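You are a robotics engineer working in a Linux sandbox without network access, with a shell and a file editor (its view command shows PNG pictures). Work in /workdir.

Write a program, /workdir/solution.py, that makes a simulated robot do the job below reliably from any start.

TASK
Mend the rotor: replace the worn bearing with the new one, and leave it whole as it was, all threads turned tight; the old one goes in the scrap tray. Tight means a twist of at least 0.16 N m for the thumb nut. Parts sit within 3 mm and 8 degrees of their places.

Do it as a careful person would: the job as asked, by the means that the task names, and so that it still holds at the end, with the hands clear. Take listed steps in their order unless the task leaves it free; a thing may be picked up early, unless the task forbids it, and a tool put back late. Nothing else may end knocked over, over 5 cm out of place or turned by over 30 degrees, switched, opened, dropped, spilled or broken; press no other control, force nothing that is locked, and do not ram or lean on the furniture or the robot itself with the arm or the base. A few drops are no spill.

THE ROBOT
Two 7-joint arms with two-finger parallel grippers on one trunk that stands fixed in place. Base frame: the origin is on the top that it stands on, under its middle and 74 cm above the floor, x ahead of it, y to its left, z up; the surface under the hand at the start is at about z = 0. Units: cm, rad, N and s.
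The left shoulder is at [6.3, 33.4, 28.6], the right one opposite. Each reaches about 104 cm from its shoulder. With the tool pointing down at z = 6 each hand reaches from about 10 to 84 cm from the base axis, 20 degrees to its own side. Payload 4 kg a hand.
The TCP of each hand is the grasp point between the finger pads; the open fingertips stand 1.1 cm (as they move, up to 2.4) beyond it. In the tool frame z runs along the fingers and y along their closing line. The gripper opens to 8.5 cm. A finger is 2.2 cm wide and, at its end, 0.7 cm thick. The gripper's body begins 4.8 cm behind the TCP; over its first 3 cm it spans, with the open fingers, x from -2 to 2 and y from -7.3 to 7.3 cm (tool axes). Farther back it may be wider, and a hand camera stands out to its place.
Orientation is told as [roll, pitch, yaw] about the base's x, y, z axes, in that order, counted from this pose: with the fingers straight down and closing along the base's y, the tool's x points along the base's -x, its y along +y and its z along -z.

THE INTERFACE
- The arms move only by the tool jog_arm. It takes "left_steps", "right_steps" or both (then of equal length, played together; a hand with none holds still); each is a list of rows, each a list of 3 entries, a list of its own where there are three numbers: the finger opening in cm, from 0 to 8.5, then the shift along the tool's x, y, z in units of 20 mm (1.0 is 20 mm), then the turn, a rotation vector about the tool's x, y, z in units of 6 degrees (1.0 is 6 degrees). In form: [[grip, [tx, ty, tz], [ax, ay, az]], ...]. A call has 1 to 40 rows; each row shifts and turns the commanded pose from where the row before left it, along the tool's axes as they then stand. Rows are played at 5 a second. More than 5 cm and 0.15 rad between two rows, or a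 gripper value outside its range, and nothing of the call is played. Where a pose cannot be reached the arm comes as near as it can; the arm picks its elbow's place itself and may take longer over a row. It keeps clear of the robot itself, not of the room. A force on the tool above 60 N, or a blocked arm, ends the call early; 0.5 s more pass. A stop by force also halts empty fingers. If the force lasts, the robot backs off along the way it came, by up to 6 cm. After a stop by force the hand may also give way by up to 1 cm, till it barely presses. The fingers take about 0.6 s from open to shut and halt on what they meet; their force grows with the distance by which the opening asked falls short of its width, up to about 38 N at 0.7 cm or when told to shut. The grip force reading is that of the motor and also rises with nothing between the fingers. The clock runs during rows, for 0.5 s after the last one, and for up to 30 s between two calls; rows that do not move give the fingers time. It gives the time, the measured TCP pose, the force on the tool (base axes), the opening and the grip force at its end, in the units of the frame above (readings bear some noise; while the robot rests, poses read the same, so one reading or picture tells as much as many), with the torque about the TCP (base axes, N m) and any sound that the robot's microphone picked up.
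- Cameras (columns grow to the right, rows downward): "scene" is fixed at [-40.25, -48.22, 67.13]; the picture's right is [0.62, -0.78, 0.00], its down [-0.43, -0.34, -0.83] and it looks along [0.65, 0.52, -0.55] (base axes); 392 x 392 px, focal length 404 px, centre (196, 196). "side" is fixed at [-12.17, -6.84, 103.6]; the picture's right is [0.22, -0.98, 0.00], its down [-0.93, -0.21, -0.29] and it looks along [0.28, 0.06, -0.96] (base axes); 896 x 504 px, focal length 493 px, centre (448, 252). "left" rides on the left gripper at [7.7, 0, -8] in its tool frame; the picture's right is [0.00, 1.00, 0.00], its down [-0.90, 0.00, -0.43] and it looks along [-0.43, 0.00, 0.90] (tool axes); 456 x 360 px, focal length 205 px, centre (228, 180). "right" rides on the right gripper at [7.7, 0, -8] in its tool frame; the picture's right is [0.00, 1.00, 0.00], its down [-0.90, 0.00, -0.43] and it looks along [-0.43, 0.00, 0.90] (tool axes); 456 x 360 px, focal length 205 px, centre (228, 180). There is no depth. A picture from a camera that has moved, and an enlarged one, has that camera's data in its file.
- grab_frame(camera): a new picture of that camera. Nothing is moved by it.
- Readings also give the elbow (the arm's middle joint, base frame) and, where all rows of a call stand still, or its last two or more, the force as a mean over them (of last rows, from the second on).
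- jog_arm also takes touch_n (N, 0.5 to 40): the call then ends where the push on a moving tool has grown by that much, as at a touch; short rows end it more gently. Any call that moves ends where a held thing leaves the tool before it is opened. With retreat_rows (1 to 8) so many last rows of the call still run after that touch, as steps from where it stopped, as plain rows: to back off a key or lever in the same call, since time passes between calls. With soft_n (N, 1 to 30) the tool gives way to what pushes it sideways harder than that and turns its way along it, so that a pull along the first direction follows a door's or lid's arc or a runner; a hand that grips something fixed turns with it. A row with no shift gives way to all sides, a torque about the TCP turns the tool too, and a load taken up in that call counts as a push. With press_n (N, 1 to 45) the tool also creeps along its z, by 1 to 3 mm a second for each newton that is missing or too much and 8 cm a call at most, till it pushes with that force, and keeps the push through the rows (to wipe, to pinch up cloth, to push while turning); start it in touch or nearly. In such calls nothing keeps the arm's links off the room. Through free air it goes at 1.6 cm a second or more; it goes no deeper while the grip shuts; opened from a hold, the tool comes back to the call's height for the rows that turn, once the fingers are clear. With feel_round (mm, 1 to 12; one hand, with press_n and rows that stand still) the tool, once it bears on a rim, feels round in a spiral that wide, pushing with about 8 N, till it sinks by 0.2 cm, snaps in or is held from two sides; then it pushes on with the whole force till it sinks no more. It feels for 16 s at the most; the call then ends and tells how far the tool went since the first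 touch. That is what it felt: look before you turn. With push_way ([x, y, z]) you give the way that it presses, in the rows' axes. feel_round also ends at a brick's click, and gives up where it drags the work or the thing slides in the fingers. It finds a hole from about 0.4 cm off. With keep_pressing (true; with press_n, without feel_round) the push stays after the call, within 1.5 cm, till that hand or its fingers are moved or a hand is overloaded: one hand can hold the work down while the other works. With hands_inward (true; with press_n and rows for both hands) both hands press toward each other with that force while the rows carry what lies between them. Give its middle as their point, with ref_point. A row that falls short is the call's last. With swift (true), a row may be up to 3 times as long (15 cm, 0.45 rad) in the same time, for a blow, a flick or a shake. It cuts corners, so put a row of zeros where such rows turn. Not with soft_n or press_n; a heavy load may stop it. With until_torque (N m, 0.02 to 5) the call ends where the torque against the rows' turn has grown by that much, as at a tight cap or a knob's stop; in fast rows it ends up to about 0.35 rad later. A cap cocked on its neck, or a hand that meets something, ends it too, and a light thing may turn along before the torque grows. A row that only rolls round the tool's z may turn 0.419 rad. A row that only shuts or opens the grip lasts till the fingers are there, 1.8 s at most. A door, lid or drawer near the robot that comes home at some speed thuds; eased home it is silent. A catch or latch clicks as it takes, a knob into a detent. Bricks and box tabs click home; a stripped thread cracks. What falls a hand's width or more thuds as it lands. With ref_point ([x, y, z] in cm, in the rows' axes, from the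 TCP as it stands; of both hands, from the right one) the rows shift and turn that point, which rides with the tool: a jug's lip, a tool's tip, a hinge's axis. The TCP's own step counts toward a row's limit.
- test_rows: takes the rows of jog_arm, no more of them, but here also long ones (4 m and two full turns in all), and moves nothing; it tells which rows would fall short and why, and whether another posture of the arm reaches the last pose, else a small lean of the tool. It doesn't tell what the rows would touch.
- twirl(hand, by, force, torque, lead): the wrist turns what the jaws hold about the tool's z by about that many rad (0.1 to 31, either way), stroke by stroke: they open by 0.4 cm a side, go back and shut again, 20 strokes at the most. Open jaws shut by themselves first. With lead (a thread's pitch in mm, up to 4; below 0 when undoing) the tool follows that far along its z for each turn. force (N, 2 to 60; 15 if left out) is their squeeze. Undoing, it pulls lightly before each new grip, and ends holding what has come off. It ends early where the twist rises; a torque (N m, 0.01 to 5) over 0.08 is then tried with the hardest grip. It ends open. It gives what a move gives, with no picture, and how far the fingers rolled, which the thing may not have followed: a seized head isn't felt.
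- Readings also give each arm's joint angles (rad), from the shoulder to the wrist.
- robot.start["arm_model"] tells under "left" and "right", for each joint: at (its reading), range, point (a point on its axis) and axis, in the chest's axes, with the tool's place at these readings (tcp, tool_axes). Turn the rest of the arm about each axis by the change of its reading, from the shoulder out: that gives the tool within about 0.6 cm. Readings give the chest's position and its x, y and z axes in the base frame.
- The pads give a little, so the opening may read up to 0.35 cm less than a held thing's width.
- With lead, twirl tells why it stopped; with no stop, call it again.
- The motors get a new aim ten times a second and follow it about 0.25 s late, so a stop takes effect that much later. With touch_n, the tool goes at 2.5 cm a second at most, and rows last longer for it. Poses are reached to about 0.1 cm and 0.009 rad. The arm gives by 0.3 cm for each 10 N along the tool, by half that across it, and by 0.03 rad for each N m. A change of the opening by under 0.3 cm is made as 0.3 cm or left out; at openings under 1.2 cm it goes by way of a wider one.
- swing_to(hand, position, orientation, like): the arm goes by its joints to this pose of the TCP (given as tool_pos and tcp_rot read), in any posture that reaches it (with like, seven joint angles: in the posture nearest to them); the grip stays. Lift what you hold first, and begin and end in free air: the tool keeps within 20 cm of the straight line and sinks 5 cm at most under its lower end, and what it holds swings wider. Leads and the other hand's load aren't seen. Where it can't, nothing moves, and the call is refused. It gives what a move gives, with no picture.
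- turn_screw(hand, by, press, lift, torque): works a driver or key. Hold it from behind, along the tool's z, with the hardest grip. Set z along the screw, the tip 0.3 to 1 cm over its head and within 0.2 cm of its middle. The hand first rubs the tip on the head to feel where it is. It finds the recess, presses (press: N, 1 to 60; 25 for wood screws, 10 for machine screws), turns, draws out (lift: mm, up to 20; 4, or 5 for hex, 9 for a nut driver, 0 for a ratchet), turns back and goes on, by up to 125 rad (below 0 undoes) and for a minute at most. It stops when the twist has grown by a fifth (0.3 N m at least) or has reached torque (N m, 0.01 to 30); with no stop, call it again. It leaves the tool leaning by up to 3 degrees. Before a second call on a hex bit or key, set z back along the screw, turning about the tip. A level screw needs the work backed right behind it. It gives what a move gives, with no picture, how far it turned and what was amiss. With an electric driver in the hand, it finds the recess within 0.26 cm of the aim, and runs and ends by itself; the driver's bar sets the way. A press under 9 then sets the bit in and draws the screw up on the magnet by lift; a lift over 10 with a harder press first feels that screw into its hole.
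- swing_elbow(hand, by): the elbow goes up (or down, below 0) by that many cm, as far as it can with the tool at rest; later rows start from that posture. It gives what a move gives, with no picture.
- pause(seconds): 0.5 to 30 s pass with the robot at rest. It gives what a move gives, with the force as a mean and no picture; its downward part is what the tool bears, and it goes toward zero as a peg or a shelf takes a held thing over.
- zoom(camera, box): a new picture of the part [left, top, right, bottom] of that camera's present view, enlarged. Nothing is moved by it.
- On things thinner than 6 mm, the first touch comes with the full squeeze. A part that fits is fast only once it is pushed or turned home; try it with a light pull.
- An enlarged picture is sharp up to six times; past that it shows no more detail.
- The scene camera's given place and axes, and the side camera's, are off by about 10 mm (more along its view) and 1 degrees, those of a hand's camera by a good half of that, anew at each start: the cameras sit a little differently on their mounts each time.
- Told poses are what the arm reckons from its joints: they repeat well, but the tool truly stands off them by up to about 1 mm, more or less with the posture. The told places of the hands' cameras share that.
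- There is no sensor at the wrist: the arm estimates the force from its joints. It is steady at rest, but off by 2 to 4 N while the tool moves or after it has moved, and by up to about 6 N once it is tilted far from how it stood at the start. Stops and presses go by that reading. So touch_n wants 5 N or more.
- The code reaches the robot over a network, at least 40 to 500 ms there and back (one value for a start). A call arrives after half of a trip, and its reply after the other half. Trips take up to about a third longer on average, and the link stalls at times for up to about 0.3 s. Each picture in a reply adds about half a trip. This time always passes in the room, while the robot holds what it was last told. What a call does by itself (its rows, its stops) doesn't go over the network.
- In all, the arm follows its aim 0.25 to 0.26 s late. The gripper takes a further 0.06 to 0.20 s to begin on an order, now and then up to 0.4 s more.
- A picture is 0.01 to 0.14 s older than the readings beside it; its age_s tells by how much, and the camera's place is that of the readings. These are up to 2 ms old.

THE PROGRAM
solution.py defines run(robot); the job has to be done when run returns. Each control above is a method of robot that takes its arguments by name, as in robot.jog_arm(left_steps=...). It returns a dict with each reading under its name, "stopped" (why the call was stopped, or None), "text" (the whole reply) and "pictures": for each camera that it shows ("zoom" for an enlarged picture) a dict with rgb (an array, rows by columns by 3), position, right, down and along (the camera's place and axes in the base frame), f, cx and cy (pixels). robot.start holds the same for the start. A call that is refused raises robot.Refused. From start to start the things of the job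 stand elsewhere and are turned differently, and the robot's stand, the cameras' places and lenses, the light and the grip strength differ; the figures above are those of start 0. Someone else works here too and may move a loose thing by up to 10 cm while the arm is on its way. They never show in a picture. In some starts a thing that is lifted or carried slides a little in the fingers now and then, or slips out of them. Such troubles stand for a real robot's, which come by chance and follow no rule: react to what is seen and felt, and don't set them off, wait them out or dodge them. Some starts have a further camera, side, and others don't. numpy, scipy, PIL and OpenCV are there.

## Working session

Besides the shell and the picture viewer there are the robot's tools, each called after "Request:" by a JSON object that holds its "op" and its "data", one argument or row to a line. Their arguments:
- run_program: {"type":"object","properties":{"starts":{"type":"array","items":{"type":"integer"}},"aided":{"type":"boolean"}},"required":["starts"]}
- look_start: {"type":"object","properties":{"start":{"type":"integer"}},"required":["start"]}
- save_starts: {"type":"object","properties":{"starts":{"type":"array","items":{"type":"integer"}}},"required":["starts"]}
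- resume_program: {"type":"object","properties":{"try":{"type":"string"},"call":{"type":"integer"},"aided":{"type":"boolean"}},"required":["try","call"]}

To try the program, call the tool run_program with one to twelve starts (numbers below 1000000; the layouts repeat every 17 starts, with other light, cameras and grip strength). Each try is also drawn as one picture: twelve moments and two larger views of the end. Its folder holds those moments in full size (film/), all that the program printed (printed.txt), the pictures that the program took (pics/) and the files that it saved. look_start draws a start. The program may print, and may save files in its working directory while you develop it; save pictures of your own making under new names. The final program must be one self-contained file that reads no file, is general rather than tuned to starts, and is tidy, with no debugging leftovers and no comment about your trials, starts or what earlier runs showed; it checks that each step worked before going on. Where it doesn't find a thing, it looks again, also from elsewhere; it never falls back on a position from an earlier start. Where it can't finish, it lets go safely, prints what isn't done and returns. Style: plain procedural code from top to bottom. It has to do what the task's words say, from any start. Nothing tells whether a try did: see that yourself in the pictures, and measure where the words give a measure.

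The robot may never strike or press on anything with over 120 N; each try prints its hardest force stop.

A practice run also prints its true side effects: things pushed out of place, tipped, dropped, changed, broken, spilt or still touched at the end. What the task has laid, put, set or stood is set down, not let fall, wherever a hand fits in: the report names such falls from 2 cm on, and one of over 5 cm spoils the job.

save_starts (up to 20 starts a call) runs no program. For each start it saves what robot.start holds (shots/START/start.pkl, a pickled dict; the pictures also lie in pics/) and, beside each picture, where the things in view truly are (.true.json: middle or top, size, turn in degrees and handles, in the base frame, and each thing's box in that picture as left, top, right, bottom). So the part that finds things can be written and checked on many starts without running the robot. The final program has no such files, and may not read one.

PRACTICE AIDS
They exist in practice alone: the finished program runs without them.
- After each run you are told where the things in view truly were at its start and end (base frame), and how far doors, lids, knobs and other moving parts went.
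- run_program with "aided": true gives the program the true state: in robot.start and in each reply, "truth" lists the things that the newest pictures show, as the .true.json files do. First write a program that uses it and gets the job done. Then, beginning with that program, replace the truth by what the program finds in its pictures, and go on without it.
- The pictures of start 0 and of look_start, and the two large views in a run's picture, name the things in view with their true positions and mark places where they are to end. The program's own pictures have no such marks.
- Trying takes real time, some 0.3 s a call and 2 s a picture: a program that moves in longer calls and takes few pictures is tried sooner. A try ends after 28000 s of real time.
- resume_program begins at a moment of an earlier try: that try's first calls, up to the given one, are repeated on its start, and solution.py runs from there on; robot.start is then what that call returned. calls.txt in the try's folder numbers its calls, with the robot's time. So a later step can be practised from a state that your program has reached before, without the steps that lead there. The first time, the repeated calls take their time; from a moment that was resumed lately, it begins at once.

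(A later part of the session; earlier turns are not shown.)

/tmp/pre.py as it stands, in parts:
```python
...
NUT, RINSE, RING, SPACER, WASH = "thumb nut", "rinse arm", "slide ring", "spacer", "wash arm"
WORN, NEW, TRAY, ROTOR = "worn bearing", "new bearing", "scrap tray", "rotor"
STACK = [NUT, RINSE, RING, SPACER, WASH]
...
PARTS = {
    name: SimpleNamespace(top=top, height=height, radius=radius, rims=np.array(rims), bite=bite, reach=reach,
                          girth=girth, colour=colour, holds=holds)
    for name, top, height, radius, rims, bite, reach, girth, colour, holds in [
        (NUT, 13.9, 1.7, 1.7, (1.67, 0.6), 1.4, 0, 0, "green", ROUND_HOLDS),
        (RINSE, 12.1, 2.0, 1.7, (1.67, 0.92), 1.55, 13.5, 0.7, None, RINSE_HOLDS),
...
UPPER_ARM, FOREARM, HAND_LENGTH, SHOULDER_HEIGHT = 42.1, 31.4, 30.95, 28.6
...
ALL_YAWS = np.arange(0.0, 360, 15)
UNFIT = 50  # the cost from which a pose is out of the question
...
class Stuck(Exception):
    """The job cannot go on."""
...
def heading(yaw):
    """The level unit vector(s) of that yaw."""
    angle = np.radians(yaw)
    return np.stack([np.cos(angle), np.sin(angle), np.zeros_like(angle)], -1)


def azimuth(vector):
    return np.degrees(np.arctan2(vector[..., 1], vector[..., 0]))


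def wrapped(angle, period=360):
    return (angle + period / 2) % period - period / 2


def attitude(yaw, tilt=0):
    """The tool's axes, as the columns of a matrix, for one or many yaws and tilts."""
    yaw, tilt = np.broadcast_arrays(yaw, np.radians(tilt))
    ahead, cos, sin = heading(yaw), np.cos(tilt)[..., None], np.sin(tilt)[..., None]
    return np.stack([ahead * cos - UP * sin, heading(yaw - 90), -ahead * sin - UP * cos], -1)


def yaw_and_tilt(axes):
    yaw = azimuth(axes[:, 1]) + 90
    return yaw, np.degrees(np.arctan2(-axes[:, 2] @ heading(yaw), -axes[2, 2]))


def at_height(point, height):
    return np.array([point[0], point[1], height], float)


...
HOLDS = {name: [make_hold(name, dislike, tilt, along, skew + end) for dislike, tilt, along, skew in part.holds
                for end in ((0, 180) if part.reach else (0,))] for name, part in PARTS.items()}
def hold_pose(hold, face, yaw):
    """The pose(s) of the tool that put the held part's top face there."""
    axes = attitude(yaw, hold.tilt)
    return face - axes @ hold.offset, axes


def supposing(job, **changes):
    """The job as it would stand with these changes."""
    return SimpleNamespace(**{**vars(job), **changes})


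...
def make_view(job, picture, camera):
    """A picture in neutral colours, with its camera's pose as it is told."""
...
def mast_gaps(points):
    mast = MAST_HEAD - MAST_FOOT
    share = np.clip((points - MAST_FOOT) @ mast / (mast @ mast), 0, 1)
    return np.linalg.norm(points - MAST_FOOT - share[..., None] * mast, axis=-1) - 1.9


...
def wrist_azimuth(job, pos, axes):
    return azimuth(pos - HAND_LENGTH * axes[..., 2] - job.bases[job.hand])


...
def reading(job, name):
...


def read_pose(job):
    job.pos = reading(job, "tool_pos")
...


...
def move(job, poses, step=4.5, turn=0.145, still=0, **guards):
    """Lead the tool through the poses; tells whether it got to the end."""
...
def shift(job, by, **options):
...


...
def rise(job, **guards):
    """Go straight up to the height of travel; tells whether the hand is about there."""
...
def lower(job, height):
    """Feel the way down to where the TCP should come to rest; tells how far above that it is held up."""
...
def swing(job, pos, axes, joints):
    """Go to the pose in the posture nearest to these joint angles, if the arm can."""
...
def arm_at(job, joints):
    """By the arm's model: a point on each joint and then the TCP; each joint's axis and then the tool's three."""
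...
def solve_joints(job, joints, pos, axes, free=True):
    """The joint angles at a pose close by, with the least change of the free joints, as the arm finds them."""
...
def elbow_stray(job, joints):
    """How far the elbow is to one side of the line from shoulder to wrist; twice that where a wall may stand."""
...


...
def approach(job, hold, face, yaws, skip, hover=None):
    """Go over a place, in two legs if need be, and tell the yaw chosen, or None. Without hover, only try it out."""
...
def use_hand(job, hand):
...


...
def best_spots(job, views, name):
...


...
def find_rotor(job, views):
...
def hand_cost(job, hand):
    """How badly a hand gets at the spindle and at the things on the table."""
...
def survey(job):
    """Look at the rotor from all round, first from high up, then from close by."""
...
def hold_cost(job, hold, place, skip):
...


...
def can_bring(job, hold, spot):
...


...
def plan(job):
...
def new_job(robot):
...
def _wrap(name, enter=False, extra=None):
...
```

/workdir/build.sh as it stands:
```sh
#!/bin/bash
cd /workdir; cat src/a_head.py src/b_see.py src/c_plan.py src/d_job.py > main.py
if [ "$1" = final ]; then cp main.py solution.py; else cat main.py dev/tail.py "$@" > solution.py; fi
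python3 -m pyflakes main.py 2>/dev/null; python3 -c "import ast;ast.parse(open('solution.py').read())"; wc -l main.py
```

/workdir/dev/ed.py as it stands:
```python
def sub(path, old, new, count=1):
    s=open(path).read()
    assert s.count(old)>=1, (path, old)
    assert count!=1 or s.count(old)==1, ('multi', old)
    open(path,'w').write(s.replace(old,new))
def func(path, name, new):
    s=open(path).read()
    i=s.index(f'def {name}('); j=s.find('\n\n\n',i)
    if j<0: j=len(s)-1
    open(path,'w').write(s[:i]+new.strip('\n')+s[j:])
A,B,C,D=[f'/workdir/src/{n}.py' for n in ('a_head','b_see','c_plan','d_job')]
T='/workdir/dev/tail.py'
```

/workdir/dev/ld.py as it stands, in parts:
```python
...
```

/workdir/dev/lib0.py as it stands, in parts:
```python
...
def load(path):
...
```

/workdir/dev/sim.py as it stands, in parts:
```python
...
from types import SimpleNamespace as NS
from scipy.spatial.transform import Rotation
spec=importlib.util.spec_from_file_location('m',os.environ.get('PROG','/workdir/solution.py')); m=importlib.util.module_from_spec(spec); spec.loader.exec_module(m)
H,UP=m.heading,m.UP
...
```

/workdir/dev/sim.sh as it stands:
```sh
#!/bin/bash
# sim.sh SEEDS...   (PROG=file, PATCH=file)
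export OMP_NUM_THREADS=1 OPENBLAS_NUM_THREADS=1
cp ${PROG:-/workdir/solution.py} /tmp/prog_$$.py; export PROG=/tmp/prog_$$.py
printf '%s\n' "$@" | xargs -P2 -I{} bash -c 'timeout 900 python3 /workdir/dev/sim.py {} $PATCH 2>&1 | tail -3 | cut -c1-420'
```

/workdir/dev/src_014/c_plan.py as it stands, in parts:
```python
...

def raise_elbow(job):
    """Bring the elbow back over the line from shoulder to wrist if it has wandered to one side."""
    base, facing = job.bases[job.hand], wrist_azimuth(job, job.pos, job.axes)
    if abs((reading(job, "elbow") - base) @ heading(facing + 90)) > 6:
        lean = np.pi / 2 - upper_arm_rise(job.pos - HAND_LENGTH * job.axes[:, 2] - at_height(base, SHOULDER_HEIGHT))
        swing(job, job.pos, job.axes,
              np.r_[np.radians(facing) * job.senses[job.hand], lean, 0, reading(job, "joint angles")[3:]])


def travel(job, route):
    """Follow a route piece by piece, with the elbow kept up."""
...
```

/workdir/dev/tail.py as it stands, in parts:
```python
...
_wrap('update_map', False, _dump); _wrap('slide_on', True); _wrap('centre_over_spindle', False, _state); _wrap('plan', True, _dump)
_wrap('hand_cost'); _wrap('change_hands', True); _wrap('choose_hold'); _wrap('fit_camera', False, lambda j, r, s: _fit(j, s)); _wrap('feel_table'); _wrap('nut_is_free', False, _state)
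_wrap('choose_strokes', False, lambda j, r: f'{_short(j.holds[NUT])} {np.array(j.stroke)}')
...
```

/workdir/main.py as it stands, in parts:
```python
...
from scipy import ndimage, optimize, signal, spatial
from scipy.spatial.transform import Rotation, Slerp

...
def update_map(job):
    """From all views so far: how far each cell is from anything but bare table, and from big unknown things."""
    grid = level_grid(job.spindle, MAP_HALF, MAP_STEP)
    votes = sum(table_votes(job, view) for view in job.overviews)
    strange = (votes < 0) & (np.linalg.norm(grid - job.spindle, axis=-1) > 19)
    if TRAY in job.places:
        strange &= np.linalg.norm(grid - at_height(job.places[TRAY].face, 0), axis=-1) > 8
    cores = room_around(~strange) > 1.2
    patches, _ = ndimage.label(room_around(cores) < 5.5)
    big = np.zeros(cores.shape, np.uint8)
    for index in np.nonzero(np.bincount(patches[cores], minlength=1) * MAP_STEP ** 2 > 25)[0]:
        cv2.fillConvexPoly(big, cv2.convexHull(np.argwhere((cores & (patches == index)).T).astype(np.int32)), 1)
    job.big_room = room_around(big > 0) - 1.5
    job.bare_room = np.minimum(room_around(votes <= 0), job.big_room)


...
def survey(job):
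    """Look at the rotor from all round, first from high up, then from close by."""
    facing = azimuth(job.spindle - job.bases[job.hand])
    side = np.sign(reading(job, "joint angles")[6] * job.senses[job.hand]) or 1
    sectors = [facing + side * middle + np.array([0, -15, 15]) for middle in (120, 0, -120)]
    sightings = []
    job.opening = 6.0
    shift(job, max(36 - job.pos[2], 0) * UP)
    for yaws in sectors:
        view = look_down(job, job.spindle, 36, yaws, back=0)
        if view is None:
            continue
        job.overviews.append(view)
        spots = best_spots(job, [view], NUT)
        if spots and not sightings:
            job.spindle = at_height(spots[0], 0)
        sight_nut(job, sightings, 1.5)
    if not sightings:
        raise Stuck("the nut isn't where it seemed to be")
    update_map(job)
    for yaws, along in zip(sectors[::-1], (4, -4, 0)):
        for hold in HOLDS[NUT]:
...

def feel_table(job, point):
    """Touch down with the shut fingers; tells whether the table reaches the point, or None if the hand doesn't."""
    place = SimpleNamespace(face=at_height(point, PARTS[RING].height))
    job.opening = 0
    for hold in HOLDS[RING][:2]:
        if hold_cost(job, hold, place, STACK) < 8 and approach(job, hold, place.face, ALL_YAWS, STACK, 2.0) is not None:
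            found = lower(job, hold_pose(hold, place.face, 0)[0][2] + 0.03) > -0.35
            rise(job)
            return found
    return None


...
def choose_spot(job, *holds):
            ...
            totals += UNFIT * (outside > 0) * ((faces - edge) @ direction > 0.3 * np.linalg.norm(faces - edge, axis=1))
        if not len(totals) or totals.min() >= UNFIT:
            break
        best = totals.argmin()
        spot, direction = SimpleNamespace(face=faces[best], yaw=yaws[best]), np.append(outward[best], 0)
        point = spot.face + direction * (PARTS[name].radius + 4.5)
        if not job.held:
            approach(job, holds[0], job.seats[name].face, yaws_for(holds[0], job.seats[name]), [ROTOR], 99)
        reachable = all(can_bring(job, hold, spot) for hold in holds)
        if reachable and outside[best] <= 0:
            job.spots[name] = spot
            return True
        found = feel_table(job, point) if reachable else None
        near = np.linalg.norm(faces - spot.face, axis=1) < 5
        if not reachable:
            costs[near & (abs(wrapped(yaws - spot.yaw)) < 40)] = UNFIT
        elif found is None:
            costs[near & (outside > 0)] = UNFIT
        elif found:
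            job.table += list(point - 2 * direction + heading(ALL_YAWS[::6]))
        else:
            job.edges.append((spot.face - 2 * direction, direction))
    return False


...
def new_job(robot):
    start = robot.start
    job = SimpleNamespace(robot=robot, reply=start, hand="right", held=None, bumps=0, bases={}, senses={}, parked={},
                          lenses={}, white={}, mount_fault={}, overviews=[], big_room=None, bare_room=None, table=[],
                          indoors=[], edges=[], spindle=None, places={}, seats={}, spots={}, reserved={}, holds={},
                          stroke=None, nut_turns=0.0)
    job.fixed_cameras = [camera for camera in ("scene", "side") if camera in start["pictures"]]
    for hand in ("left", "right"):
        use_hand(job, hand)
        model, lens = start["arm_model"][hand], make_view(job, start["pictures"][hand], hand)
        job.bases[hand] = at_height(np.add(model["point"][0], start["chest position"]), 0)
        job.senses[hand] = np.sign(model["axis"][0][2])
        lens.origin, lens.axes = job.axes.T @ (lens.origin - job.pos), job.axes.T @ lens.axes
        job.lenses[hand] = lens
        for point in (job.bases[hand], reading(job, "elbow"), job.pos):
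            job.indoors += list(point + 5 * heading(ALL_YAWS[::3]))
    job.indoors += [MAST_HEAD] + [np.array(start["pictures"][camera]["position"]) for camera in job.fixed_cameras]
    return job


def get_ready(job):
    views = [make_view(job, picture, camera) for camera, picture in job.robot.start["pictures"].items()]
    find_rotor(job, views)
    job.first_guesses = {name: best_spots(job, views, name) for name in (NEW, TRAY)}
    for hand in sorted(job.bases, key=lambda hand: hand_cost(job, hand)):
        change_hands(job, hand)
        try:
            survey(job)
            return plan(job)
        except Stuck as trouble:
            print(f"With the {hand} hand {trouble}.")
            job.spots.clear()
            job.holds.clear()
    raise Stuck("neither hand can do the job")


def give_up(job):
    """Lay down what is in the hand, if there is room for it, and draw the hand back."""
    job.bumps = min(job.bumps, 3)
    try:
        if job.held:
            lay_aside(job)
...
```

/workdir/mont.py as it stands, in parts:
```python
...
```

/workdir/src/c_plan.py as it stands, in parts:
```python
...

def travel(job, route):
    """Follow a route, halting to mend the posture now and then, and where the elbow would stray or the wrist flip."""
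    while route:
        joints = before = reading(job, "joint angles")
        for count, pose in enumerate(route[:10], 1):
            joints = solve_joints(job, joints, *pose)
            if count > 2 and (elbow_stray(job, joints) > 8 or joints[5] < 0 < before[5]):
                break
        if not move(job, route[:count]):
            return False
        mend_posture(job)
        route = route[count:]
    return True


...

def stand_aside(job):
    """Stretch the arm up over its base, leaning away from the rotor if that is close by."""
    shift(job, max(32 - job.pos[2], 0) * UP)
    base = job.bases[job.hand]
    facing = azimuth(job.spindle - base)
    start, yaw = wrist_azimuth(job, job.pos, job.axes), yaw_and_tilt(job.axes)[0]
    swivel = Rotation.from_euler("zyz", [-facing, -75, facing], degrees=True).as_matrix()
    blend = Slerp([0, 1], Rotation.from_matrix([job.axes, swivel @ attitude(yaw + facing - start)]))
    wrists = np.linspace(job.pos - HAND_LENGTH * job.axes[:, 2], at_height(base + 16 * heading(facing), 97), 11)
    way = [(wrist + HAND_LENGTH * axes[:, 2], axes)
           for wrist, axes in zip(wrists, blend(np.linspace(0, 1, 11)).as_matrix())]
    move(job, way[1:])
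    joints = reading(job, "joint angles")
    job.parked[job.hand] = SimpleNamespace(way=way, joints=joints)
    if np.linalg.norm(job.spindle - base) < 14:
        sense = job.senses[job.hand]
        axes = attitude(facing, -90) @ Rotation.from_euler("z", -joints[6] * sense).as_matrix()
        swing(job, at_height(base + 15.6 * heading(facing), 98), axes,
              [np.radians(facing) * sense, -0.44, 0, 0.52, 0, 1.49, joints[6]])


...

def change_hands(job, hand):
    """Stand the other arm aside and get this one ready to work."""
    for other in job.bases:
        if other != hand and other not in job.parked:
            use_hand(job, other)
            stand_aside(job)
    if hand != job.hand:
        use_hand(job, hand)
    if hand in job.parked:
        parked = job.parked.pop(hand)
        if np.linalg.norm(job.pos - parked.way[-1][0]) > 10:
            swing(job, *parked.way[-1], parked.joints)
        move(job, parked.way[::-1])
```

```bash
cd /workdir; cat > dev/park.py <<'E'
exec(open('/workdir/dev/ld.py').read())
import os
LAY={0:('left',9.8,-5),3:('left',10.4,-24.9),6:('right',15.2,10),7:('right',9.8,5),9:('left',15.2,0),10:('right',9.8,5),12:('right',3.4,17.8),13:('left',9.8,0),15:('right',9.8,5),16:('left',10.2,-5)}
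def seg(P,a,b):
    d=b-a; s=np.clip((P-a)@d/max(d@d,1e-9),0,1); return np.linalg.norm(P-a-s[...,None]*d,axis=-1)
def old(job):
    base = job.bases[job.hand]
    facing = azimuth(job.spindle - base)
    start, yaw = wrist_azimuth(job, job.pos, job.axes), yaw_and_tilt(job.axes)[0]
    swivel = Rotation.from_euler("zyz", [-facing, -75, facing], degrees=True).as_matrix()
    blend = Slerp([0, 1], Rotation.from_matrix([job.axes, swivel @ attitude(yaw + facing - start)]))
    wrists = np.linspace(job.pos - HAND_LENGTH * job.axes[:, 2], at_height(base + 16 * heading(facing), 97), 11)
    return [(wrist + HAND_LENGTH * axes[:, 2], axes) for wrist, axes in zip(wrists, blend(np.linspace(0, 1, 11)).as_matrix())]
def mk(stages):
    def new(job):
        base = job.bases[job.hand]
        start, yaw = wrist_azimuth(job, job.pos, job.axes), yaw_and_tilt(job.axes)[0]
        way=[(job.pos,job.axes)]
        for share,out,height,lean in stages:
            turn = share*wrapped(azimuth(job.spindle - base)-start); facing=start+turn
            axes = Rotation.from_rotvec(-lean*heading(facing+90),degrees=True).as_matrix() @ attitude(yaw+turn)
            way.append((at_height(base+out*heading(facing),height)+HAND_LENGTH*axes[:,2],axes))
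        return way
    return new
V={'old':old,'A':mk([(0,27,80,0),(.3,22,89,25),(.6,16,96,48),(1,16,97,75)]),
   'B':mk([(0,27,80,0),(0,22,89,25),(0,16,96,48),(.3,14,98,75),(1,16,97,75)]),
   'C':mk([(0.5,27,80,0),(.8,22,89,25),(1,16,96,48),(1,16,97,75)]),
   'D':mk([(0,27,80,0),(0,14,97,48),(1,16,97,75)]),}
def dense(way):
    out=[]
    for (p,A),(q,B) in zip(way,way[1:]):
        n=int(max(np.linalg.norm(q-p)/3,Rotation.from_matrix(A.T@B).magnitude()/.1))+1; sl=Slerp([0,1],Rotation.from_matrix([A,B]))
        out+=[(p+(q-p)*f,sl(f).as_matrix()) for f in np.arange(1,n+1)/n]
    return out
HEAD=(np.array([-19,-7,90.]),np.array([-19,7,90.]))
res={k:[] for k in V}
for n in sorted(map(int,os.listdir('shots'))):
    if not os.path.exists(f'shots/{n}/start.pkl'): continue
    st=pickle.load(open(f'shots/{n}/start.pkl','rb')); hand,x,y=LAY.get(n%17,LAY[0]); other='left' if hand=='right' else 'right'
    job=new_job(SimpleNamespace(start=st)); job.spindle=np.array([x,y,0]); use_hand(job,hand); W=arm_at(job,reading(job,'joint angles'))[0]
    use_hand(job,other); job.pos[2]=max(job.pos[2],32); line=f'{n:4d} L{n%17:<2d}'
    for k,f in V.items():
        q=reading(job,'joint angles'); ga=gm=99; bend=0; back=0; b=job.bases[other]
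        for p,A in dense(f(job)):
            q=solve_joints(job,q,p,A); P=arm_at(job,q)[0]
            pts=np.vstack([np.linspace(P[3],P[5],8),np.linspace(P[5],P[7],10),p+np.array([[0,5,0],[0,-5,0],[8,0,-9]])@A.T])
            ga=min(ga,min(seg(pts,a,c).min() for a,c in((W[1],W[3]),(W[3],W[5]),(W[5],W[7])))); gm=min(gm,mast_gaps(pts).min(),seg(pts,*HEAD).min()-5); bend=max(bend,abs(q[5]))
            back=max(back,np.linalg.norm((P[3]-b)[:2]))
        res[k].append((ga,gm,bend,abs(q[6]),abs(q[2]),abs(q[4]))); line+=f' | {k} arm {ga:4.0f} mast {gm:4.0f} b {bend:.2f} q3 {q[2]:5.2f}'
    if min(r[-1][0] for r in res.values())<13 or min(r[-1][1] for r in res.values())<8: print(line)
for k,r in res.items(): r=np.array(r); print(k,r.min(0),r.max(0))
E
python3 dev/park.py
```

```text
   0 L0  | old arm   11 mast   22 b 1.56 q3  0.86 | A arm   14 mast   22 b 1.99 q3  0.83 | B arm   20 mast   22 b 1.99 q3  0.81 | C arm   17 mast   22 b 1.93 q3  0.91 | D arm   19 mast   22 b 2.02 q3  0.68
   1 L1  | old arm    9 mast   22 b 1.53 q3  0.05 | A arm   13 mast   22 b 1.91 q3  0.27 | B arm   22 mast   22 b 1.91 q3  0.23 | C arm   15 mast   21 b 1.88 q3  0.39 | D arm   21 mast   22 b 1.93 q3  0.10
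   2 L2  | old arm   12 mast   20 b 1.61 q3 -0.47 | A arm   18 mast   20 b 1.88 q3 -0.44 | B arm   21 mast   20 b 1.88 q3 -0.44 | C arm   20 mast   20 b 1.88 q3 -0.42 | D arm   21 mast   20 b 1.88 q3 -0.48
   4 L4  | old arm   12 mast   22 b 1.48 q3 -2.26 | A arm   17 mast   22 b 1.88 q3 -2.48 | B arm   21 mast   22 b 1.88 q3 -2.47 | C arm   19 mast   22 b 1.88 q3 -2.12 | D arm   21 mast   22 b 1.90 q3 -2.63
   6 L6  | old arm   12 mast   28 b 1.58 q3 -0.52 | A arm   17 mast   28 b 1.88 q3 -0.36 | B arm   22 mast   28 b 1.88 q3 -0.42 | C arm    9 mast   28 b 1.88 q3 -0.32 | D arm   22 mast   27 b 1.89 q3 -0.53
   7 L7  | old arm    9 mast   22 b 1.73 q3  0.72 | A arm   11 mast   22 b 1.99 q3  0.69 | B arm   21 mast   22 b 1.99 q3  0.62 | C arm   14 mast   21 b 1.93 q3  0.82 | D arm   21 mast   22 b 2.02 q3  0.46
  10 L10 | old arm    9 mast   22 b 1.75 q3 -0.98 | A arm   10 mast   22 b 1.88 q3 -1.20 | B arm   23 mast   22 b 1.88 q3 -1.07 | C arm    9 mast   21 b 1.88 q3 -1.24 | D arm   23 mast   22 b 1.92 q3 -0.92
  11 L11 | old arm   12 mast   21 b 1.53 q3 -0.96 | A arm   17 mast   21 b 1.88 q3 -0.88 | B arm   20 mast   21 b 1.88 q3 -0.89 | C arm   19 mast   20 b 1.88 q3 -0.86 | D arm   20 mast   21 b 1.89 q3 -0.98
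  12 L12 | old arm   11 mast    9 b 1.57 q3 -1.24 | A arm   10 mast    9 b 1.88 q3 -0.78 | B arm   25 mast    9 b 1.88 q3 -0.97 | C arm   12 mast    9 b 1.88 q3 -0.69 | D arm   28 mast    9 b 1.89 q3 -1.26
  14 L14 | old arm   11 mast   22 b 1.73 q3  0.88 | A arm   14 mast   22 b 2.02 q3  0.88 | B arm   23 mast   22 b 2.02 q3  0.85 | C arm   16 mast   22 b 1.95 q3  0.93 | D arm   23 mast   22 b 2.06 q3  0.71
  15 L15 | old arm    7 mast   22 b 1.69 q3  0.24 | A arm    8 mast   22 b 1.89 q3  0.29 | B arm   23 mast   22 b 1.89 q3  0.27 | C arm   11 mast   21 b 1.88 q3  0.31 | D arm   20 mast   22 b 1.92 q3  0.17
  17 L0  | old arm   10 mast   22 b 1.53 q3 -2.37 | A arm   14 mast   22 b 1.89 q3 -2.40 | B arm   22 mast   22 b 1.89 q3 -2.38 | C arm   18 mast   22 b 1.88 q3 -2.18 | D arm   21 mast   22 b 1.91 q3 -2.55
  18 L1  | old arm   10 mast   22 b 1.56 q3  0.81 | A arm   13 mast   22 b 1.98 q3  0.79 | B arm   20 mast   22 b 1.98 q3  0.76 | C arm   16 mast   22 b 1.92 q3  0.87 | D arm   19 mast   22 b 2.01 q3  0.63
  19 L2  | old arm   11 mast   20 b 1.51 q3 -0.75 | A arm   18 mast   20 b 1.88 q3 -0.70 | B arm   21 mast   20 b 1.88 q3 -0.70 | C arm   20 mast   20 b 1.88 q3 -0.68 | D arm   21 mast   20 b 1.89 q3 -0.75
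  20 L3  | old arm   10 mast   30 b 1.38 q3  0.00 | A arm   15 mast   30 b 1.88 q3  0.14 | B arm   23 mast   30 b 1.88 q3  0.12 | C arm   12 mast   30 b 1.88 q3  0.20 | D arm   23 mast   29 b 1.90 q3  0.03
  22 L5  | old arm    9 mast   22 b 1.56 q3 -2.34 | A arm   13 mast   22 b 1.89 q3 -2.36 | B arm   20 mast   22 b 1.89 q3 -2.34 | C arm   17 mast   22 b 1.88 q3 -2.15 | D arm   20 mast   22 b 1.91 q3 -2.53
  23 L6  | old arm    7 mast   28 b 1.60 q3 -0.49 | A arm   12 mast   28 b 1.88 q3 -0.38 | B arm   23 mast   28 b 1.88 q3 -0.41 | C arm   10 mast   28 b 1.88 q3 -0.34 | D arm   22 mast   28 b 1.89 q3 -0.49
  24 L7  | old arm    9 mast   22 b 1.59 q3 -0.18 | A arm   10 mast   22 b 1.88 q3 -0.14 | B arm   15 mast   22 b 1.88 q3 -0.15 | C arm   15 mast   21 b 1.88 q3 -0.13 | D arm   17 mast   22 b 1.89 q3 -0.19
  26 L9  | old arm   11 mast   27 b 1.69 q3  0.65 | A arm   14 mast   27 b 1.95 q3  0.68 | B arm   24 mast   27 b 1.95 q3  0.65 | C arm   16 mast   26 b 1.90 q3  0.72 | D arm   23 mast   27 b 1.98 q3  0.53
  27 L10 | old arm    7 mast   22 b 1.43 q3 -0.69 | A arm   11 mast   22 b 1.88 q3 -0.50 | B arm   23 mast   22 b 1.88 q3 -0.57 | C arm   10 mast   21 b 1.88 q3 -0.46 | D arm   24 mast   22 b 1.89 q3 -0.71
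  28 L11 | old arm   11 mast   22 b 1.45 q3 -2.36 | A arm   15 mast   22 b 1.91 q3 -1.05 | B arm   19 mast   22 b 1.90 q3 -1.06 | C arm   18 mast   22 b 1.88 q3 -2.17 | D arm   19 mast   22 b 1.93 q3 -0.93
  29 L12 | old arm   11 mast    9 b 1.70 q3 -1.15 | A arm    8 mast    9 b 1.88 q3 -1.24 | B arm   22 mast    9 b 1.88 q3 -1.27 | C arm   12 mast    9 b 1.88 q3 -1.08 | D arm   28 mast    9 b 1.92 q3 -1.10
  32 L15 | old arm    8 mast   22 b 1.58 q3 -0.29 | A arm   11 mast   22 b 1.88 q3 -0.15 | B arm   24 mast   22 b 1.88 q3 -0.20 | C arm   10 mast   21 b 1.88 q3 -0.11 | D arm   24 mast   22 b 1.89 q3 -0.29
  33 L16 | old arm    6 mast   23 b 1.46 q3 -0.54 | A arm    8 mast   23 b 1.88 q3 -0.24 | B arm   18 mast   23 b 1.88 q3 -0.30 | C arm   10 mast   21 b 1.88 q3 -0.17 | D arm   23 mast   23 b 1.89 q3 -0.42
  40 L6  | old arm    8 mast   28 b 1.63 q3 -0.67 | A arm   13 mast   28 b 1.88 q3 -0.52 | B arm   22 mast   28 b 1.88 q3 -0.58 | C arm    5 mast   28 b 1.88 q3 -0.48 | D arm   22 mast   27 b 1.89 q3 -0.71
  46 L12 | old arm    9 mast    9 b 1.67 q3 -1.19 | A arm   10 mast    9 b 1.88 q3 -0.80 | B arm   27 mast    9 b 1.88 q3 -0.99 | C arm    9 mast    9 b 1.88 q3 -0.72 | D arm   28 mast    9 b 1.89 q3 -1.27
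  80 L12 | old arm    7 mast    8 b 1.54 q3 -1.16 | A arm    8 mast    8 b 1.88 q3 -0.79 | B arm   27 mast    8 b 1.88 q3 -0.95 | C arm   10 mast    8 b 1.88 q3 -0.71 | D arm   27 mast    8 b 1.88 q3 -1.22
  81 L13 | old arm   11 mast   22 b 1.54 q3 -1.01 | A arm   17 mast   22 b 1.89 q3 -1.12 | B arm   22 mast   22 b 1.89 q3 -1.12 | C arm   20 mast   21 b 1.91 q3 -1.18 | D arm   22 mast   22 b 1.91 q3 -0.98
  88 L3  | old arm    5 mast   30 b 1.55 q3  0.13 | A arm   10 mast   30 b 1.89 q3  0.25 | B arm   21 mast   30 b 1.89 q3  0.23 | C arm    8 mast   30 b 1.88 q3  0.32 | D arm   20 mast   30 b 1.91 q3  0.14
  95 L10 | old arm    4 mast   22 b 1.50 q3 -0.69 | A arm    6 mast   22 b 1.88 q3 -0.47 | B arm   20 mast   22 b 1.88 q3 -0.56 | C arm    6 mast   21 b 1.88 q3 -0.42 | D arm   22 mast   22 b 1.89 q3 -0.71
  97 L12 | old arm   14 mast    9 b 1.62 q3 -1.23 | A arm   14 mast    9 b 1.88 q3 -0.94 | B arm   29 mast    9 b 1.88 q3 -1.21 | C arm   11 mast    9 b 1.88 q3 -0.82 | D arm   29 mast    9 b 1.92 q3 -1.26
 105 L3  | old arm    4 mast   29 b 1.49 q3 -0.18 | A arm   10 mast   30 b 1.88 q3 -0.04 | B arm   20 mast   30 b 1.88 q3 -0.07 | C arm    3 mast   30 b 1.88 q3  0.01 | D arm   20 mast   29 b 1.89 q3 -0.15
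 107 L5  | old arm   12 mast   22 b 1.57 q3  0.33 | A arm   15 mast   22 b 1.88 q3  0.35 | B arm   21 mast   22 b 1.88 q3  0.35 | C arm   19 mast   21 b 1.88 q3  0.37 | D arm   20 mast   22 b 1.90 q3  0.31
 114 L12 | old arm   13 mast    9 b 1.80 q3 -0.99 | A arm   12 mast    9 b 1.88 q3 -1.28 | B arm   28 mast    9 b 1.88 q3 -1.12 | C arm    9 mast    9 b 1.88 q3 -1.36 | D arm   28 mast    9 b 2.00 q3 -0.95
 118 L16 | old arm    0 mast   23 b 1.54 q3 -0.60 | A arm    4 mast   23 b 1.88 q3 -0.31 | B arm   17 mast   23 b 1.88 q3 -0.38 | C arm    7 mast   21 b 1.88 q3 -0.25 | D arm   19 mast   23 b 1.89 q3 -0.52
 122 L3  | old arm    9 mast   29 b 1.54 q3 -0.54 | A arm   12 mast   29 b 1.88 q3 -0.37 | B arm   24 mast   29 b 1.88 q3 -0.43 | C arm    8 mast   29 b 1.88 q3 -0.33 | D arm   23 mast   28 b 1.89 q3 -0.53
 131 L12 | old arm   11 mast   10 b 1.71 q3 -1.01 | A arm   10 mast   10 b 1.88 q3 -1.30 | B arm   24 mast   10 b 1.88 q3 -1.24 | C arm   11 mast   10 b 1.88 q3 -1.09 | D arm   28 mast   10 b 1.99 q3 -1.06
old [0.5  8.45 1.38 2.15 0.   0.  ] [19.57 29.9   1.8   3.16  2.37  1.14]
A [3.83 8.45 1.88 2.38 0.04 0.  ] [26.03 29.93  2.02  3.17  2.48  1.  ]
B [15.44  8.45  1.88  2.25  0.05  0.  ] [30.98 29.92  2.02  3.18  2.47  0.99]
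C [3.5  8.45 1.88 2.43 0.01 0.01] [26.37 29.94  1.95  3.15  2.18  0.75]
D [16.79  8.45  1.88  2.17  0.03  0.  ] [32.21 29.86  2.06  3.19  2.63  1.26]
```

```bash
cd /workdir; cp -r src dev/src_026a; python3 - <<'E'
import sys; sys.path.insert(0,'/workdir/dev')
from ed import *
func(C,'stand_aside','''
def stand_aside(job):
    """Stretch the arm up over its base, then turn it toward the rotor, and lean it back if that is close by."""
    shift(job, max(32 - job.pos[2], 0) * UP)
    base, start = job.bases[job.hand], wrist_azimuth(job, job.pos, job.axes)
    facing = start + wrapped(azimuth(job.spindle - base) - start)
    roll = attitude(start).T @ attitude(yaw_and_tilt(job.axes)[0])
    low, high, turned = (start, 27, 80, -5), (start, 15, 97, -55), (facing, 16, 97, -75)
    move(job, [(at_height(base + out * heading(yaw), height) + HAND_LENGTH * attitude(yaw, tilt)[:, 2],
                attitude(yaw, tilt) @ roll)
               for yaw, out, height, tilt in [*np.linspace(low, high, 3), *np.linspace(high, turned, 5)[1:]]])
    if np.linalg.norm(job.spindle - base) < 14:
        sense, twist = job.senses[job.hand], reading(job, "joint angles")[6]
        axes = attitude(facing, -90) @ Rotation.from_euler("z", -twist * sense).as_matrix()
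        swing(job, at_height(base + 15.6 * heading(facing), 98), axes,
              [np.radians(facing) * sense, -0.44, 0, 0.52, 0, 1.49, twist])
''')
func(C,'change_hands','''
def swing_home(job, hand):
    """Bring an arm back to where it stood at first."""
    use_hand(job, hand)
    shift(job, max(36 - job.pos[2], 0) * UP)
    first = supposing(job, reply=job.robot.start)
    read_pose(first)
    swing(job, first.pos, first.axes, reading(first, "joint angles"))
''')
func(D,'get_ready','''
def get_ready(job):
    """Pick the better hand, stand the other one aside and plan the job. If there is no plan, they change places."""
    views = [make_view(job, picture, camera) for camera, picture in job.robot.start["pictures"].items()]
    find_rotor(job, views)
    job.first_guesses = {name: best_spots(job, views, name) for name in (NEW, TRAY)}
    hands = sorted(job.bases, key=lambda hand: hand_cost(job, hand))
    for working, idle in (hands, hands[::-1]):
        use_hand(job, idle)
        stand_aside(job)
        use_hand(job, working)
        try:
            survey(job)
            return plan(job)
        except Stuck as trouble:
            print(f"With the {working} hand {trouble}.")
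        job.spots, job.holds = {}, {}
        swing_home(job, working)
        swing_home(job, idle)
    raise Stuck("neither hand can do the job")
''')
sub(D,'''    job = SimpleNamespace(robot=robot, reply=start, hand="right", held=None, bumps=0, bases={}, senses={}, parked={},
                          lenses={}, white={}, mount_fault={}, overviews=[], big_room=None, bare_room=None, table=[],
                          indoors=[], edges=[], spindle=None, places={}, seats={}, spots={}, reserved={}, holds={},
                          stroke=None, nut_turns=0.0)''','''    job = SimpleNamespace(robot=robot, reply=start, hand="right", held=None, bumps=0, bases={}, senses={}, lenses={},
                          white={}, mount_fault={}, overviews=[], big_room=None, bare_room=None, table=[], indoors=[],
                          edges=[], spindle=None, places={}, seats={}, spots={}, reserved={}, holds={}, stroke=None,
                          nut_turns=0.0)''')
sub(A,'from scipy.spatial.transform import Rotation, Slerp','from scipy.spatial.transform import Rotation')
sub(T,"_wrap('change_hands', True)","_wrap('swing_home', True)")
# map
sub(B,'''    if TRAY in job.places:
        strange &= np.linalg.norm(grid - at_height(job.places[TRAY].face, 0), axis=-1) > 8
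''','''    for name, radius in ((TRAY, 8), (NEW, 3.5)):
        if name in job.places:
            strange &= np.linalg.norm(grid - at_height(job.places[name].face, 0), axis=-1) > radius
''')
E
grep -n "Slerp\|parked\|change_hands" src/*.py dev/sim.py dev/mock.py; cat /tmp/sim_pre.txt | grep -v "^ *[0-9]* ok " | cut -c1-330
```

```text
  42 RISK stand(10,25,-45) S(10,-25) l t=526 n=587 rej=137 oor=2 cpu=70 leaf=(-1.7, 285, 'slide ring') 
  47 RISK stand(10,25,-45) S(10,-25) l t=563 n=582 rej=91 oor=0 cpu=88 room=(0.3, 36, '') 
  49 FAIL stand(15,-15,180) S(15,-15) l t=343 n=313 rej=0 oor=0 cpu=17  Stopped: the hand can't get at the worn bearing. | 
  51 FAIL stand(-10,-5,0) S(10,5) l t=304 n=376 rej=44 oor=2 cpu=45  With the right hand there is no room to lay down the slide ring. | With the left hand the nut isn't where it seemed to be. | Stopped: neither hand can do the job. | 
  52 FAIL stand(-10,-10,0) S(10,10) l t=218 n=542 rej=293 oor=1 cpu=44  With the right hand there is no room to lay down the wash arm. | With the left hand the nut can't be seen from enough sides. | Stopped: neither hand can do the job. | 
  58 RISK stand(10,25,-45) S(10,-25) l t=537 n=517 rej=57 oor=0 cpu=58 room=(0.5, 196, '') 
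  72 FAIL stand(-10,10,0) S(10,-10) r t=229 n=499 rej=287 oor=1 cpu=29  With the left hand there is no room to lay down the rinse arm. | With the right hand the nut can't be seen from enough sides. | Stopped: neither hand can do the job. | 
  82 RISK stand(10,25,-45) S(10,-25) l t=608 n=517 rej=12 oor=0 cpu=42 leaf=(-1.1, 113, '') 
  90 RISK stand(10,25,-45) S(10,-25) l t=558 n=534 rej=71 oor=0 cpu=68 room=(0.3, 147, '') 
  94 RISK stand(10,25,-45) S(10,-25) l t=554 n=609 rej=105 oor=1 cpu=66 room=(-1.8, 392, '') 
  98 RISK stand(10,25,-45) S(10,-25) l t=544 n=545 rej=87 oor=0 cpu=59 room=(0.3, 463, 'rinse arm') 
 103 RISK stand(15,5,135) S(7,14) r t=491 n=428 rej=0 oor=0 cpu=20 room=(0.2, 275, '') 
 106 RISK stand(10,25,-45) S(10,-25) l t=550 n=480 rej=21 oor=0 cpu=47 room=(0.5, 271, 'worn bearing') 
 111 FAIL stand(-10,5,0) S(10,-5) r t=75 n=271 rej=179 oor=2 cpu=30 wall=(-4.4, 6, '') With the left hand the hand can't get at the wash arm. | With the right hand the nut isn't where it seemed to be. | Stopped: neither hand can do the job. | 
 120 FAIL stand(-10,-5,0) S(10,5) l t=279 n=604 rej=321 oor=1 cpu=46  With the right hand there is no room to lay down the slide ring. | With the left hand the nut can't be seen from enough sides. | Stopped: neither hand can do the job. | 
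 128 RISK stand(-10,-10,0) S(10,10) r t=435 n=418 rej=0 oor=0 cpu=21 room=(0.5, 268, '') 
 127 RISK stand(10,25,-45) S(10,-25) l t=594 n=563 rej=77 oor=0 cpu=79 room=(0.3, 271, 'spacer') 
 132 RISK stand(-10,-10,0) S(10,10) r t=433 n=407 rej=18 oor=0 cpu=25 room=(0.4, 260, '') 
 130 RISK stand(10,25,-45) S(10,-25) l t=538 n=633 rej=153 oor=1 cpu=84 leaf=(0.6, 510, '') 
 142 RISK stand(10,20,-45) S(7,-21) l t=500 n=477 rej=43 oor=0 cpu=51 room=(0.3, 209, 'rinse arm') 
```

```bash
cd /workdir; python3 - <<'E'
import sys; sys.path.insert(0,'/workdir/dev')
from ed import *
func(D,'feel_table','''
def feel_table(job, point, limit):
    """Touch down with the shut fingers; tells whether the table is there, or None if that costs over the limit."""
    place = SimpleNamespace(face=at_height(point, PARTS[RING].height))
    job.opening = 0
    for hold in HOLDS[RING][:2]:
        if hold_cost(job, hold, place, STACK) < limit and approach(job, hold, place.face, ALL_YAWS, STACK, 2) is not None:
            found = lower(job, hold_pose(hold, place.face, 0)[0][2] + 0.03) > -0.35
            rise(job)
            return found
    return None
''')
sub(D,'''        reachable = all(can_bring(job, hold, spot) for hold in holds)
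        if reachable and outside[best] <= 0:
            job.spots[name] = spot
            return True
        found = feel_table(job, point) if reachable else None
        near = np.linalg.norm(faces - spot.face, axis=1) < 5
        if not reachable:
            costs[near & (abs(wrapped(yaws - spot.yaw)) < 40)] = UNFIT
        elif found is None:
''','''        near = np.linalg.norm(faces - spot.face, axis=1) < 5
        if not all(can_bring(job, hold, spot) for hold in holds):
            costs[near & (abs(wrapped(yaws - spot.yaw)) < 40)] = UNFIT
            continue
        found = outside[best] > 0 and feel_table(job, point, 8)
        if outside[best] <= 0 or found is None and feel_table(job, spot.face + 2 * direction, 8 + costs[best]):
            job.spots[name] = spot
            return True
        if found is None:
''')
E
./build.sh; export OMP_NUM_THREADS=1; dev/sim.sh 19 51 52 72 120 111 82 42
```

```text
1502 main.py
  19 ok   stand(-10,-10,0) S(10,10) r t=660 n=560 rej=3 oor=0 cpu=39  
  51 ok   stand(-10,-5,0) S(10,5) r t=599 n=516 rej=3 oor=0 cpu=44  
  52 ok   stand(-10,-10,0) S(10,10) r t=444 n=395 rej=0 oor=0 cpu=21  
  72 ok   stand(-10,10,0) S(10,-10) l t=440 n=421 rej=27 oor=0 cpu=24  
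 120 ok   stand(-10,-5,0) S(10,5) r t=438 n=388 rej=0 oor=0 cpu=16  
 111 RISK stand(-10,5,0) S(10,-5) r t=465 n=594 rej=140 oor=0 cpu=24 wall=(-4.4, 6, '') With the left hand the hand can't get at the wash arm. | 
  82 RISK stand(10,25,-45) S(10,-25) l t=601 n=511 rej=12 oor=0 cpu=39 leaf=(-1.1, 109, '') 
  42 ok   stand(10,25,-45) S(10,-25) l t=555 n=530 rej=82 oor=0 cpu=45  
```

```bash
cd /workdir; head -40 /tmp/sim/111/log.txt | cut -c1-260; python3 - <<'E'
exec(open('/workdir/dev/ld.py').read())
import os
for n in sorted(map(int,os.listdir('shots'))):
    if not os.path.exists(f'shots/{n}/start.pkl'): continue
    st=pickle.load(open(f'shots/{n}/start.pkl','rb')); job=new_job(SimpleNamespace(start=st)); out=f'{n:4d} L{n%17:<2d}'
    for h in('left','right'):
        use_hand(job,h); q=reading(job,'joint angles'); out+=f' {h} {job.pos} {q} {elbow_stray(job,q):5.1f}'
    if n<17: print(out)
E
```

```text
   0.0 #0    hand_cost(left) -> 50.70 
   0.0 #0    hand_cost(right) -> 59.73 
   0.0 #0    stand_aside()
   5.2 #2    survey()
   7.0 #5         REFUSED swing_to range
   8.1 #6         REFUSED swing_to range
   9.2 #7         REFUSED swing_to range
  10.3 #8         REFUSED swing_to range
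  11.4 #9         REFUSED swing_to range
  12.5 #10        REFUSED swing_to range
  13.6 #11        REFUSED swing_to range
  14.7 #12        REFUSED swing_to range
  15.6 #13        REFUSED swing_to range
  16.3 #16        test: (row 3: body)
  16.3 #17        test: (row 3: body)
  16.3 #18        test: (row 3: body)
  16.3 #19        test: (row 4: body)
  16.3 #20        test: (row 4: body)
  16.3 #21        test: (row 4: body)
  16.3 #22        test: (row 4: body)
  16.3 #23        test: (row 4: body)
  16.3 #24        test: (row 4: body)
  16.3 #25        test: (row 3: body)
  16.3 #26        test: (row 3: body)
  16.3 #27        test: (row 3: body)
  16.3 #28        test: (row 3: body)
  16.3 #29        test: (row 3: body)
  16.3 #30        test: (row 3: body)
  16.3 #31        test: (row 3: body)
  16.3 #32        test: (row 4: body)
  16.3 #33        test: (row 3: body)
  17.4 #35        REFUSED swing_to range
  18.5 #36        REFUSED swing_to range
  19.6 #37        REFUSED swing_to range
  20.7 #38        REFUSED swing_to range
  21.8 #39        REFUSED swing_to range
  22.5 #40        REFUSED swing_to range
  23.2 #43        test: (row 1: body)
  23.2 #44        test: (row 3: body)
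  23.2 #45        test: (row 0: body)
   0 L0  left [36.01 10.82 41.95] [ 0.59  0.14 -0.05  1.34  0.01  1.66  2.5 ]   0.8 right [ 37.72 -26.36  34.67] [ 2.11 -0.55  1.28  1.73  0.52  1.58  2.27]  19.8
   1 L1  left [36.74  8.24 40.87] [ 0.51  0.2  -0.21  1.31  0.04  1.63  2.42]   1.9 right [ 49.56 -40.92  33.74] [ 0.55  0.48  1.19  1.41 -0.44  1.55 -2.53]  12.5
   2 L2  left [32.56 18.75 40.8 ] [ 0.48 -0.03 -0.    1.57  0.    1.61  2.65]   0.5 right [ 36.27 -10.04  41.21] [ 0.61  0.16 -0.04  1.35  0.01  1.64  2.49]   0.8
   3 L3  left [54.29 -2.59 32.97] [ 0.59  0.76 -0.14  0.66  0.1   1.72  2.47]   1.9 right [ 38.18 -49.73  36.95] [ 0.05  0.12  0.62  1.55 -0.07  1.5  -2.57]   2.2
   4 L4  left [34.21 15.7  41.85] [ 0.23  0.05 -0.33  1.45  0.02  1.64  2.57]   1.2 right [ 48.31 -25.1   33.06] [-0.53  0.52 -1.18  1.42  0.48  1.51  2.51]  14.0
   5 L5  left [53.98  6.52 33.  ] [ 0.32  0.62 -0.4   0.96  0.23  1.6   2.5 ]   5.1 right [ 38.86 -24.67  37.57] [-0.86  0.38 -1.56  1.55  0.39  1.58  2.45]  14.1
   6 L6  left [37.71 50.92 39.88] [-0.01  0.12  0.6   1.45 -0.07  1.59 -2.54]   2.1 right [37.62 -0.15 29.9 ] [ 0.79  0.36 -0.01  1.44  0.    1.34  2.34]   0.7
   7 L7  left [41.02 35.72 40.64] [ 1.95 -0.52  1.36  1.48  0.52  1.76  2.62]  17.9 right [37.21 -5.2  39.8 ] [ 0.7   0.25 -0.02  1.27  0.01  1.62  2.41]   0.7
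   8 L8  left [45.36  7.55 34.49] [ 0.4   0.39 -0.27  1.26  0.1   1.5   2.48]   3.3 right [ 35.99 -28.66  34.05] [ 1.98 -0.55  1.2   1.79  0.51  1.57  2.3 ]  20.6
   9 L9  left [53.81 -7.62 29.87] [ 0.65  0.86 -0.19  0.57  0.14  1.72  2.39]   2.2 right [ 40.15 -44.61  41.61] [ 0.56  0.15  1.08  1.42 -0.13  1.65 -2.64]   4.9
  10 L10 left [30.3  45.08 41.34] [-0.84 -0.1  -0.33  1.6  -0.03  1.63 -2.62]   1.1 right [37.56  1.57 34.92] [ 0.84  0.38  0.02  1.25 -0.01  1.51  2.32]   0.4
  11 L11 left [33.77 16.54 40.67] [ 0.38  0.02 -0.15  1.51  0.    1.6   2.61]   0.7 right [ 35.15 -13.42  38.82] [ 0.19  0.11 -0.45  1.49  0.05  1.55  2.5 ]   2.2
  12 L12 left [38.26 49.67 36.71] [-0.04  0.12  0.52  1.55 -0.06  1.49 -2.59]   1.7 right [37.6   1.89 34.48] [0.84 0.38 0.01 1.26 0.   1.5  2.31]   0.5
  13 L13 left [41.49 19.92 37.36] [-0.15  0.2  -0.63  1.46  0.12  1.52  2.67]   4.4 right [ 35.95 -10.98  41.77] [ 0.59  0.14 -0.04  1.35  0.01  1.65  2.51]   0.8
  14 L14 left [36.93  7.34 34.35] [ 0.56  0.22 -0.17  1.49  0.04  1.43  2.41]   1.8 right [ 35.82 -28.88  39.38] [ 2.02 -0.57  1.11  1.64  0.52  1.76  2.27]  21.0
  15 L15 left [32.36 32.69 42.64] [ 1.23 -0.27  0.89  1.61  0.21  1.71  2.81]  10.4 right [37.6   1.74 34.82] [ 0.84  0.38  0.02  1.25 -0.01  1.51  2.32]   0.3
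  16 L16 left [54.34 -0.56 34.89] [ 0.62  0.72  0.05  0.66 -0.04  1.76  2.55]   0.1 right [ 38.27 -51.46  42.13] [ 0.02  0.15  0.67  1.36 -0.09  1.67 -2.51]   2.8
```

```bash
cd /workdir; python3 - <<'E'
import sys; sys.path.insert(0,'/workdir/dev')
from ed import *
sub(C,'''def travel(job, route):''','''def raise_elbow(job):
    """High over the table, swing an arm whose elbow stands far out into the posture with the elbow up."""
    if elbow_stray(job, reading(job, "joint angles")) > 8:
        facing = wrist_azimuth(job, job.pos, job.axes)
        first, last = np.radians([facing, wrapped(yaw_and_tilt(job.axes)[0] - facing)]) * job.senses[job.hand]
        joints = np.array([first, 0.2, 0, 1.4, 0, 1.5, last])
        swing(job, job.pos, job.axes, solve_joints(job, joints, job.pos, job.axes, np.arange(7) != 2))


def travel(job, route):''')
sub(D,'''    facing = azimuth(job.spindle - job.bases[job.hand])
    side = np.sign(reading(job, "joint angles")[6] * job.senses[job.hand]) or 1
    sectors = [facing + side * middle + np.array([0, -15, 15]) for middle in (120, 0, -120)]
    sightings = []
    job.opening = 6.0
    shift(job, max(36 - job.pos[2], 0) * UP)
''','''    job.opening = 6.0
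    shift(job, max(36 - job.pos[2], 0) * UP)
    raise_elbow(job)
    facing = azimuth(job.spindle - job.bases[job.hand])
    side = np.sign(reading(job, "joint angles")[6] * job.senses[job.hand]) or 1
    sectors = [facing + side * middle + np.array([0, -15, 15]) for middle in (120, 0, -120)]
    sightings = []
''')
E
./build.sh; export OMP_NUM_THREADS=1; dev/sim.sh 111; cat dev/simshow.py | head -40; python3 dev/simshow.py 82 130 3; sed -n '/#10[0-9] /p' /tmp/sim/82/log.txt | cut -c1-200
```

```text
1512 main.py
 111 RISK stand(-10,5,0) S(10,-5) r t=465 n=594 rej=140 oor=0 cpu=26 wall=(-4.4, 6, '') With the left hand the hand can't get at the wash arm. | 
"""simshow.py SEED|RUN ... -> /tmp/a.png"""
exec(open('/workdir/dev/ld.py').read())
from mont import mont
REAL=pickle.load(open('/workdir/dev/real_layouts.pkl','rb'))
def Rz(a): return Rotation.from_euler('z',a,degrees=True).as_matrix()
ims=[];labs=[]
for r in sys.argv[1:]:
    if r.isdigit(): job=SimpleNamespace(**pickle.load(open(f'/tmp/sim/{r}/end.pkl','rb'))); W=job.W; lab=open(f'/tmp/sim/{r}/line.txt').read()[:80]
    else: job=ldjob(r); W=SimpleNamespace(**REAL[int(r.split('start')[1])%17]); W.R=Rz(W.a); lab=r+job.hand
    k=0.25; grid=level_grid(job.spindle,MAP_HALF,k); im=np.zeros(grid.shape[:2]+(3,),np.uint8)
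    if job.bare_room is not None: im[map_value(job,job.bare_room,grid)>0]=(30,80,30); im[map_value(job,job.big_room,grid)<0]=(120,40,40)
    px=lambda p:(int((p[0]-job.spindle[0]+MAP_HALF)/k),int((p[1]-job.spindle[1]+MAP_HALF)/k)); B=lambda P:(P-W.O)@W.R
    def poly(P,col): cv2.polylines(im,[cv2.convexHull(np.array([px(p) for p in P]))],True,col,1)
    poly(B(np.array([[x,y,0] for x in(-17.5,52.5) for y in(-65,65)])),(128,128,128))
    poly(B(W.leaf+np.array([[x,y,0] for x in(-21,21) for y in(-9.65,9.65)])@Rz(W.ly).T),(255,200,200))
    for P,col in ((job.table,(255,255,0)),(job.table+job.indoors,(255,0,255))):
        if len(P)>3: poly(P,col)
    for t,col in((supposing(job,reserved=job.spots,places={}),(0,200,255)),(supposing(job,reserved=job.seats),(255,255,255))):
      for a,b,rr,f,t in obstacles(t,[]):
        cv2.line(im,px(a),px(b),col,1)
        for e in (a,b): cv2.circle(im,px(e),int(rr/k),col,1)
    cv2.circle(im,px(job.bases[job.hand]),8,(255,255,0),-1); cv2.line(im,px(MAST_FOOT),px(MAST_HEAD),(100,100,255),2)
    if r.isdigit(): cv2.circle(im,px(job.NEWP),8,(60,100,255),-1)
    ims.append(Image.fromarray(im[::-1])); labs.append(lab)
mont(ims,'/tmp/a.png',4 if len(ims)>6 else 3,481,481,labels=labs)
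  93.1 #100           test: (row 7: body)
  93.1 #101           test: (row 8: body)
  93.1 #102           test: (row 8: body)
  93.1 #103           test: (row 8: body)
  93.1 #104           test: (row 8: body)
  93.1 #105      approach(<hold thumb nut t-40 a0 s0>, [ 36.47 -14.89   1.7 ], <(24,)>, [thumb nut]) -> 45.00 q=[ 1.03  0.6  -0.18  1.68 -0.83  0.76  1.78]
  96.9 #108        approach(<hold slide ring t0 a0 s0>, [ 41.94 -11.98   0.8 ], <(24,)>, [thumb nut,rinse arm,slide ring], 2) -> 255.00 q=[ 1.07  0.91  0.33  1.35 -0.32  0.93  1.17]
```

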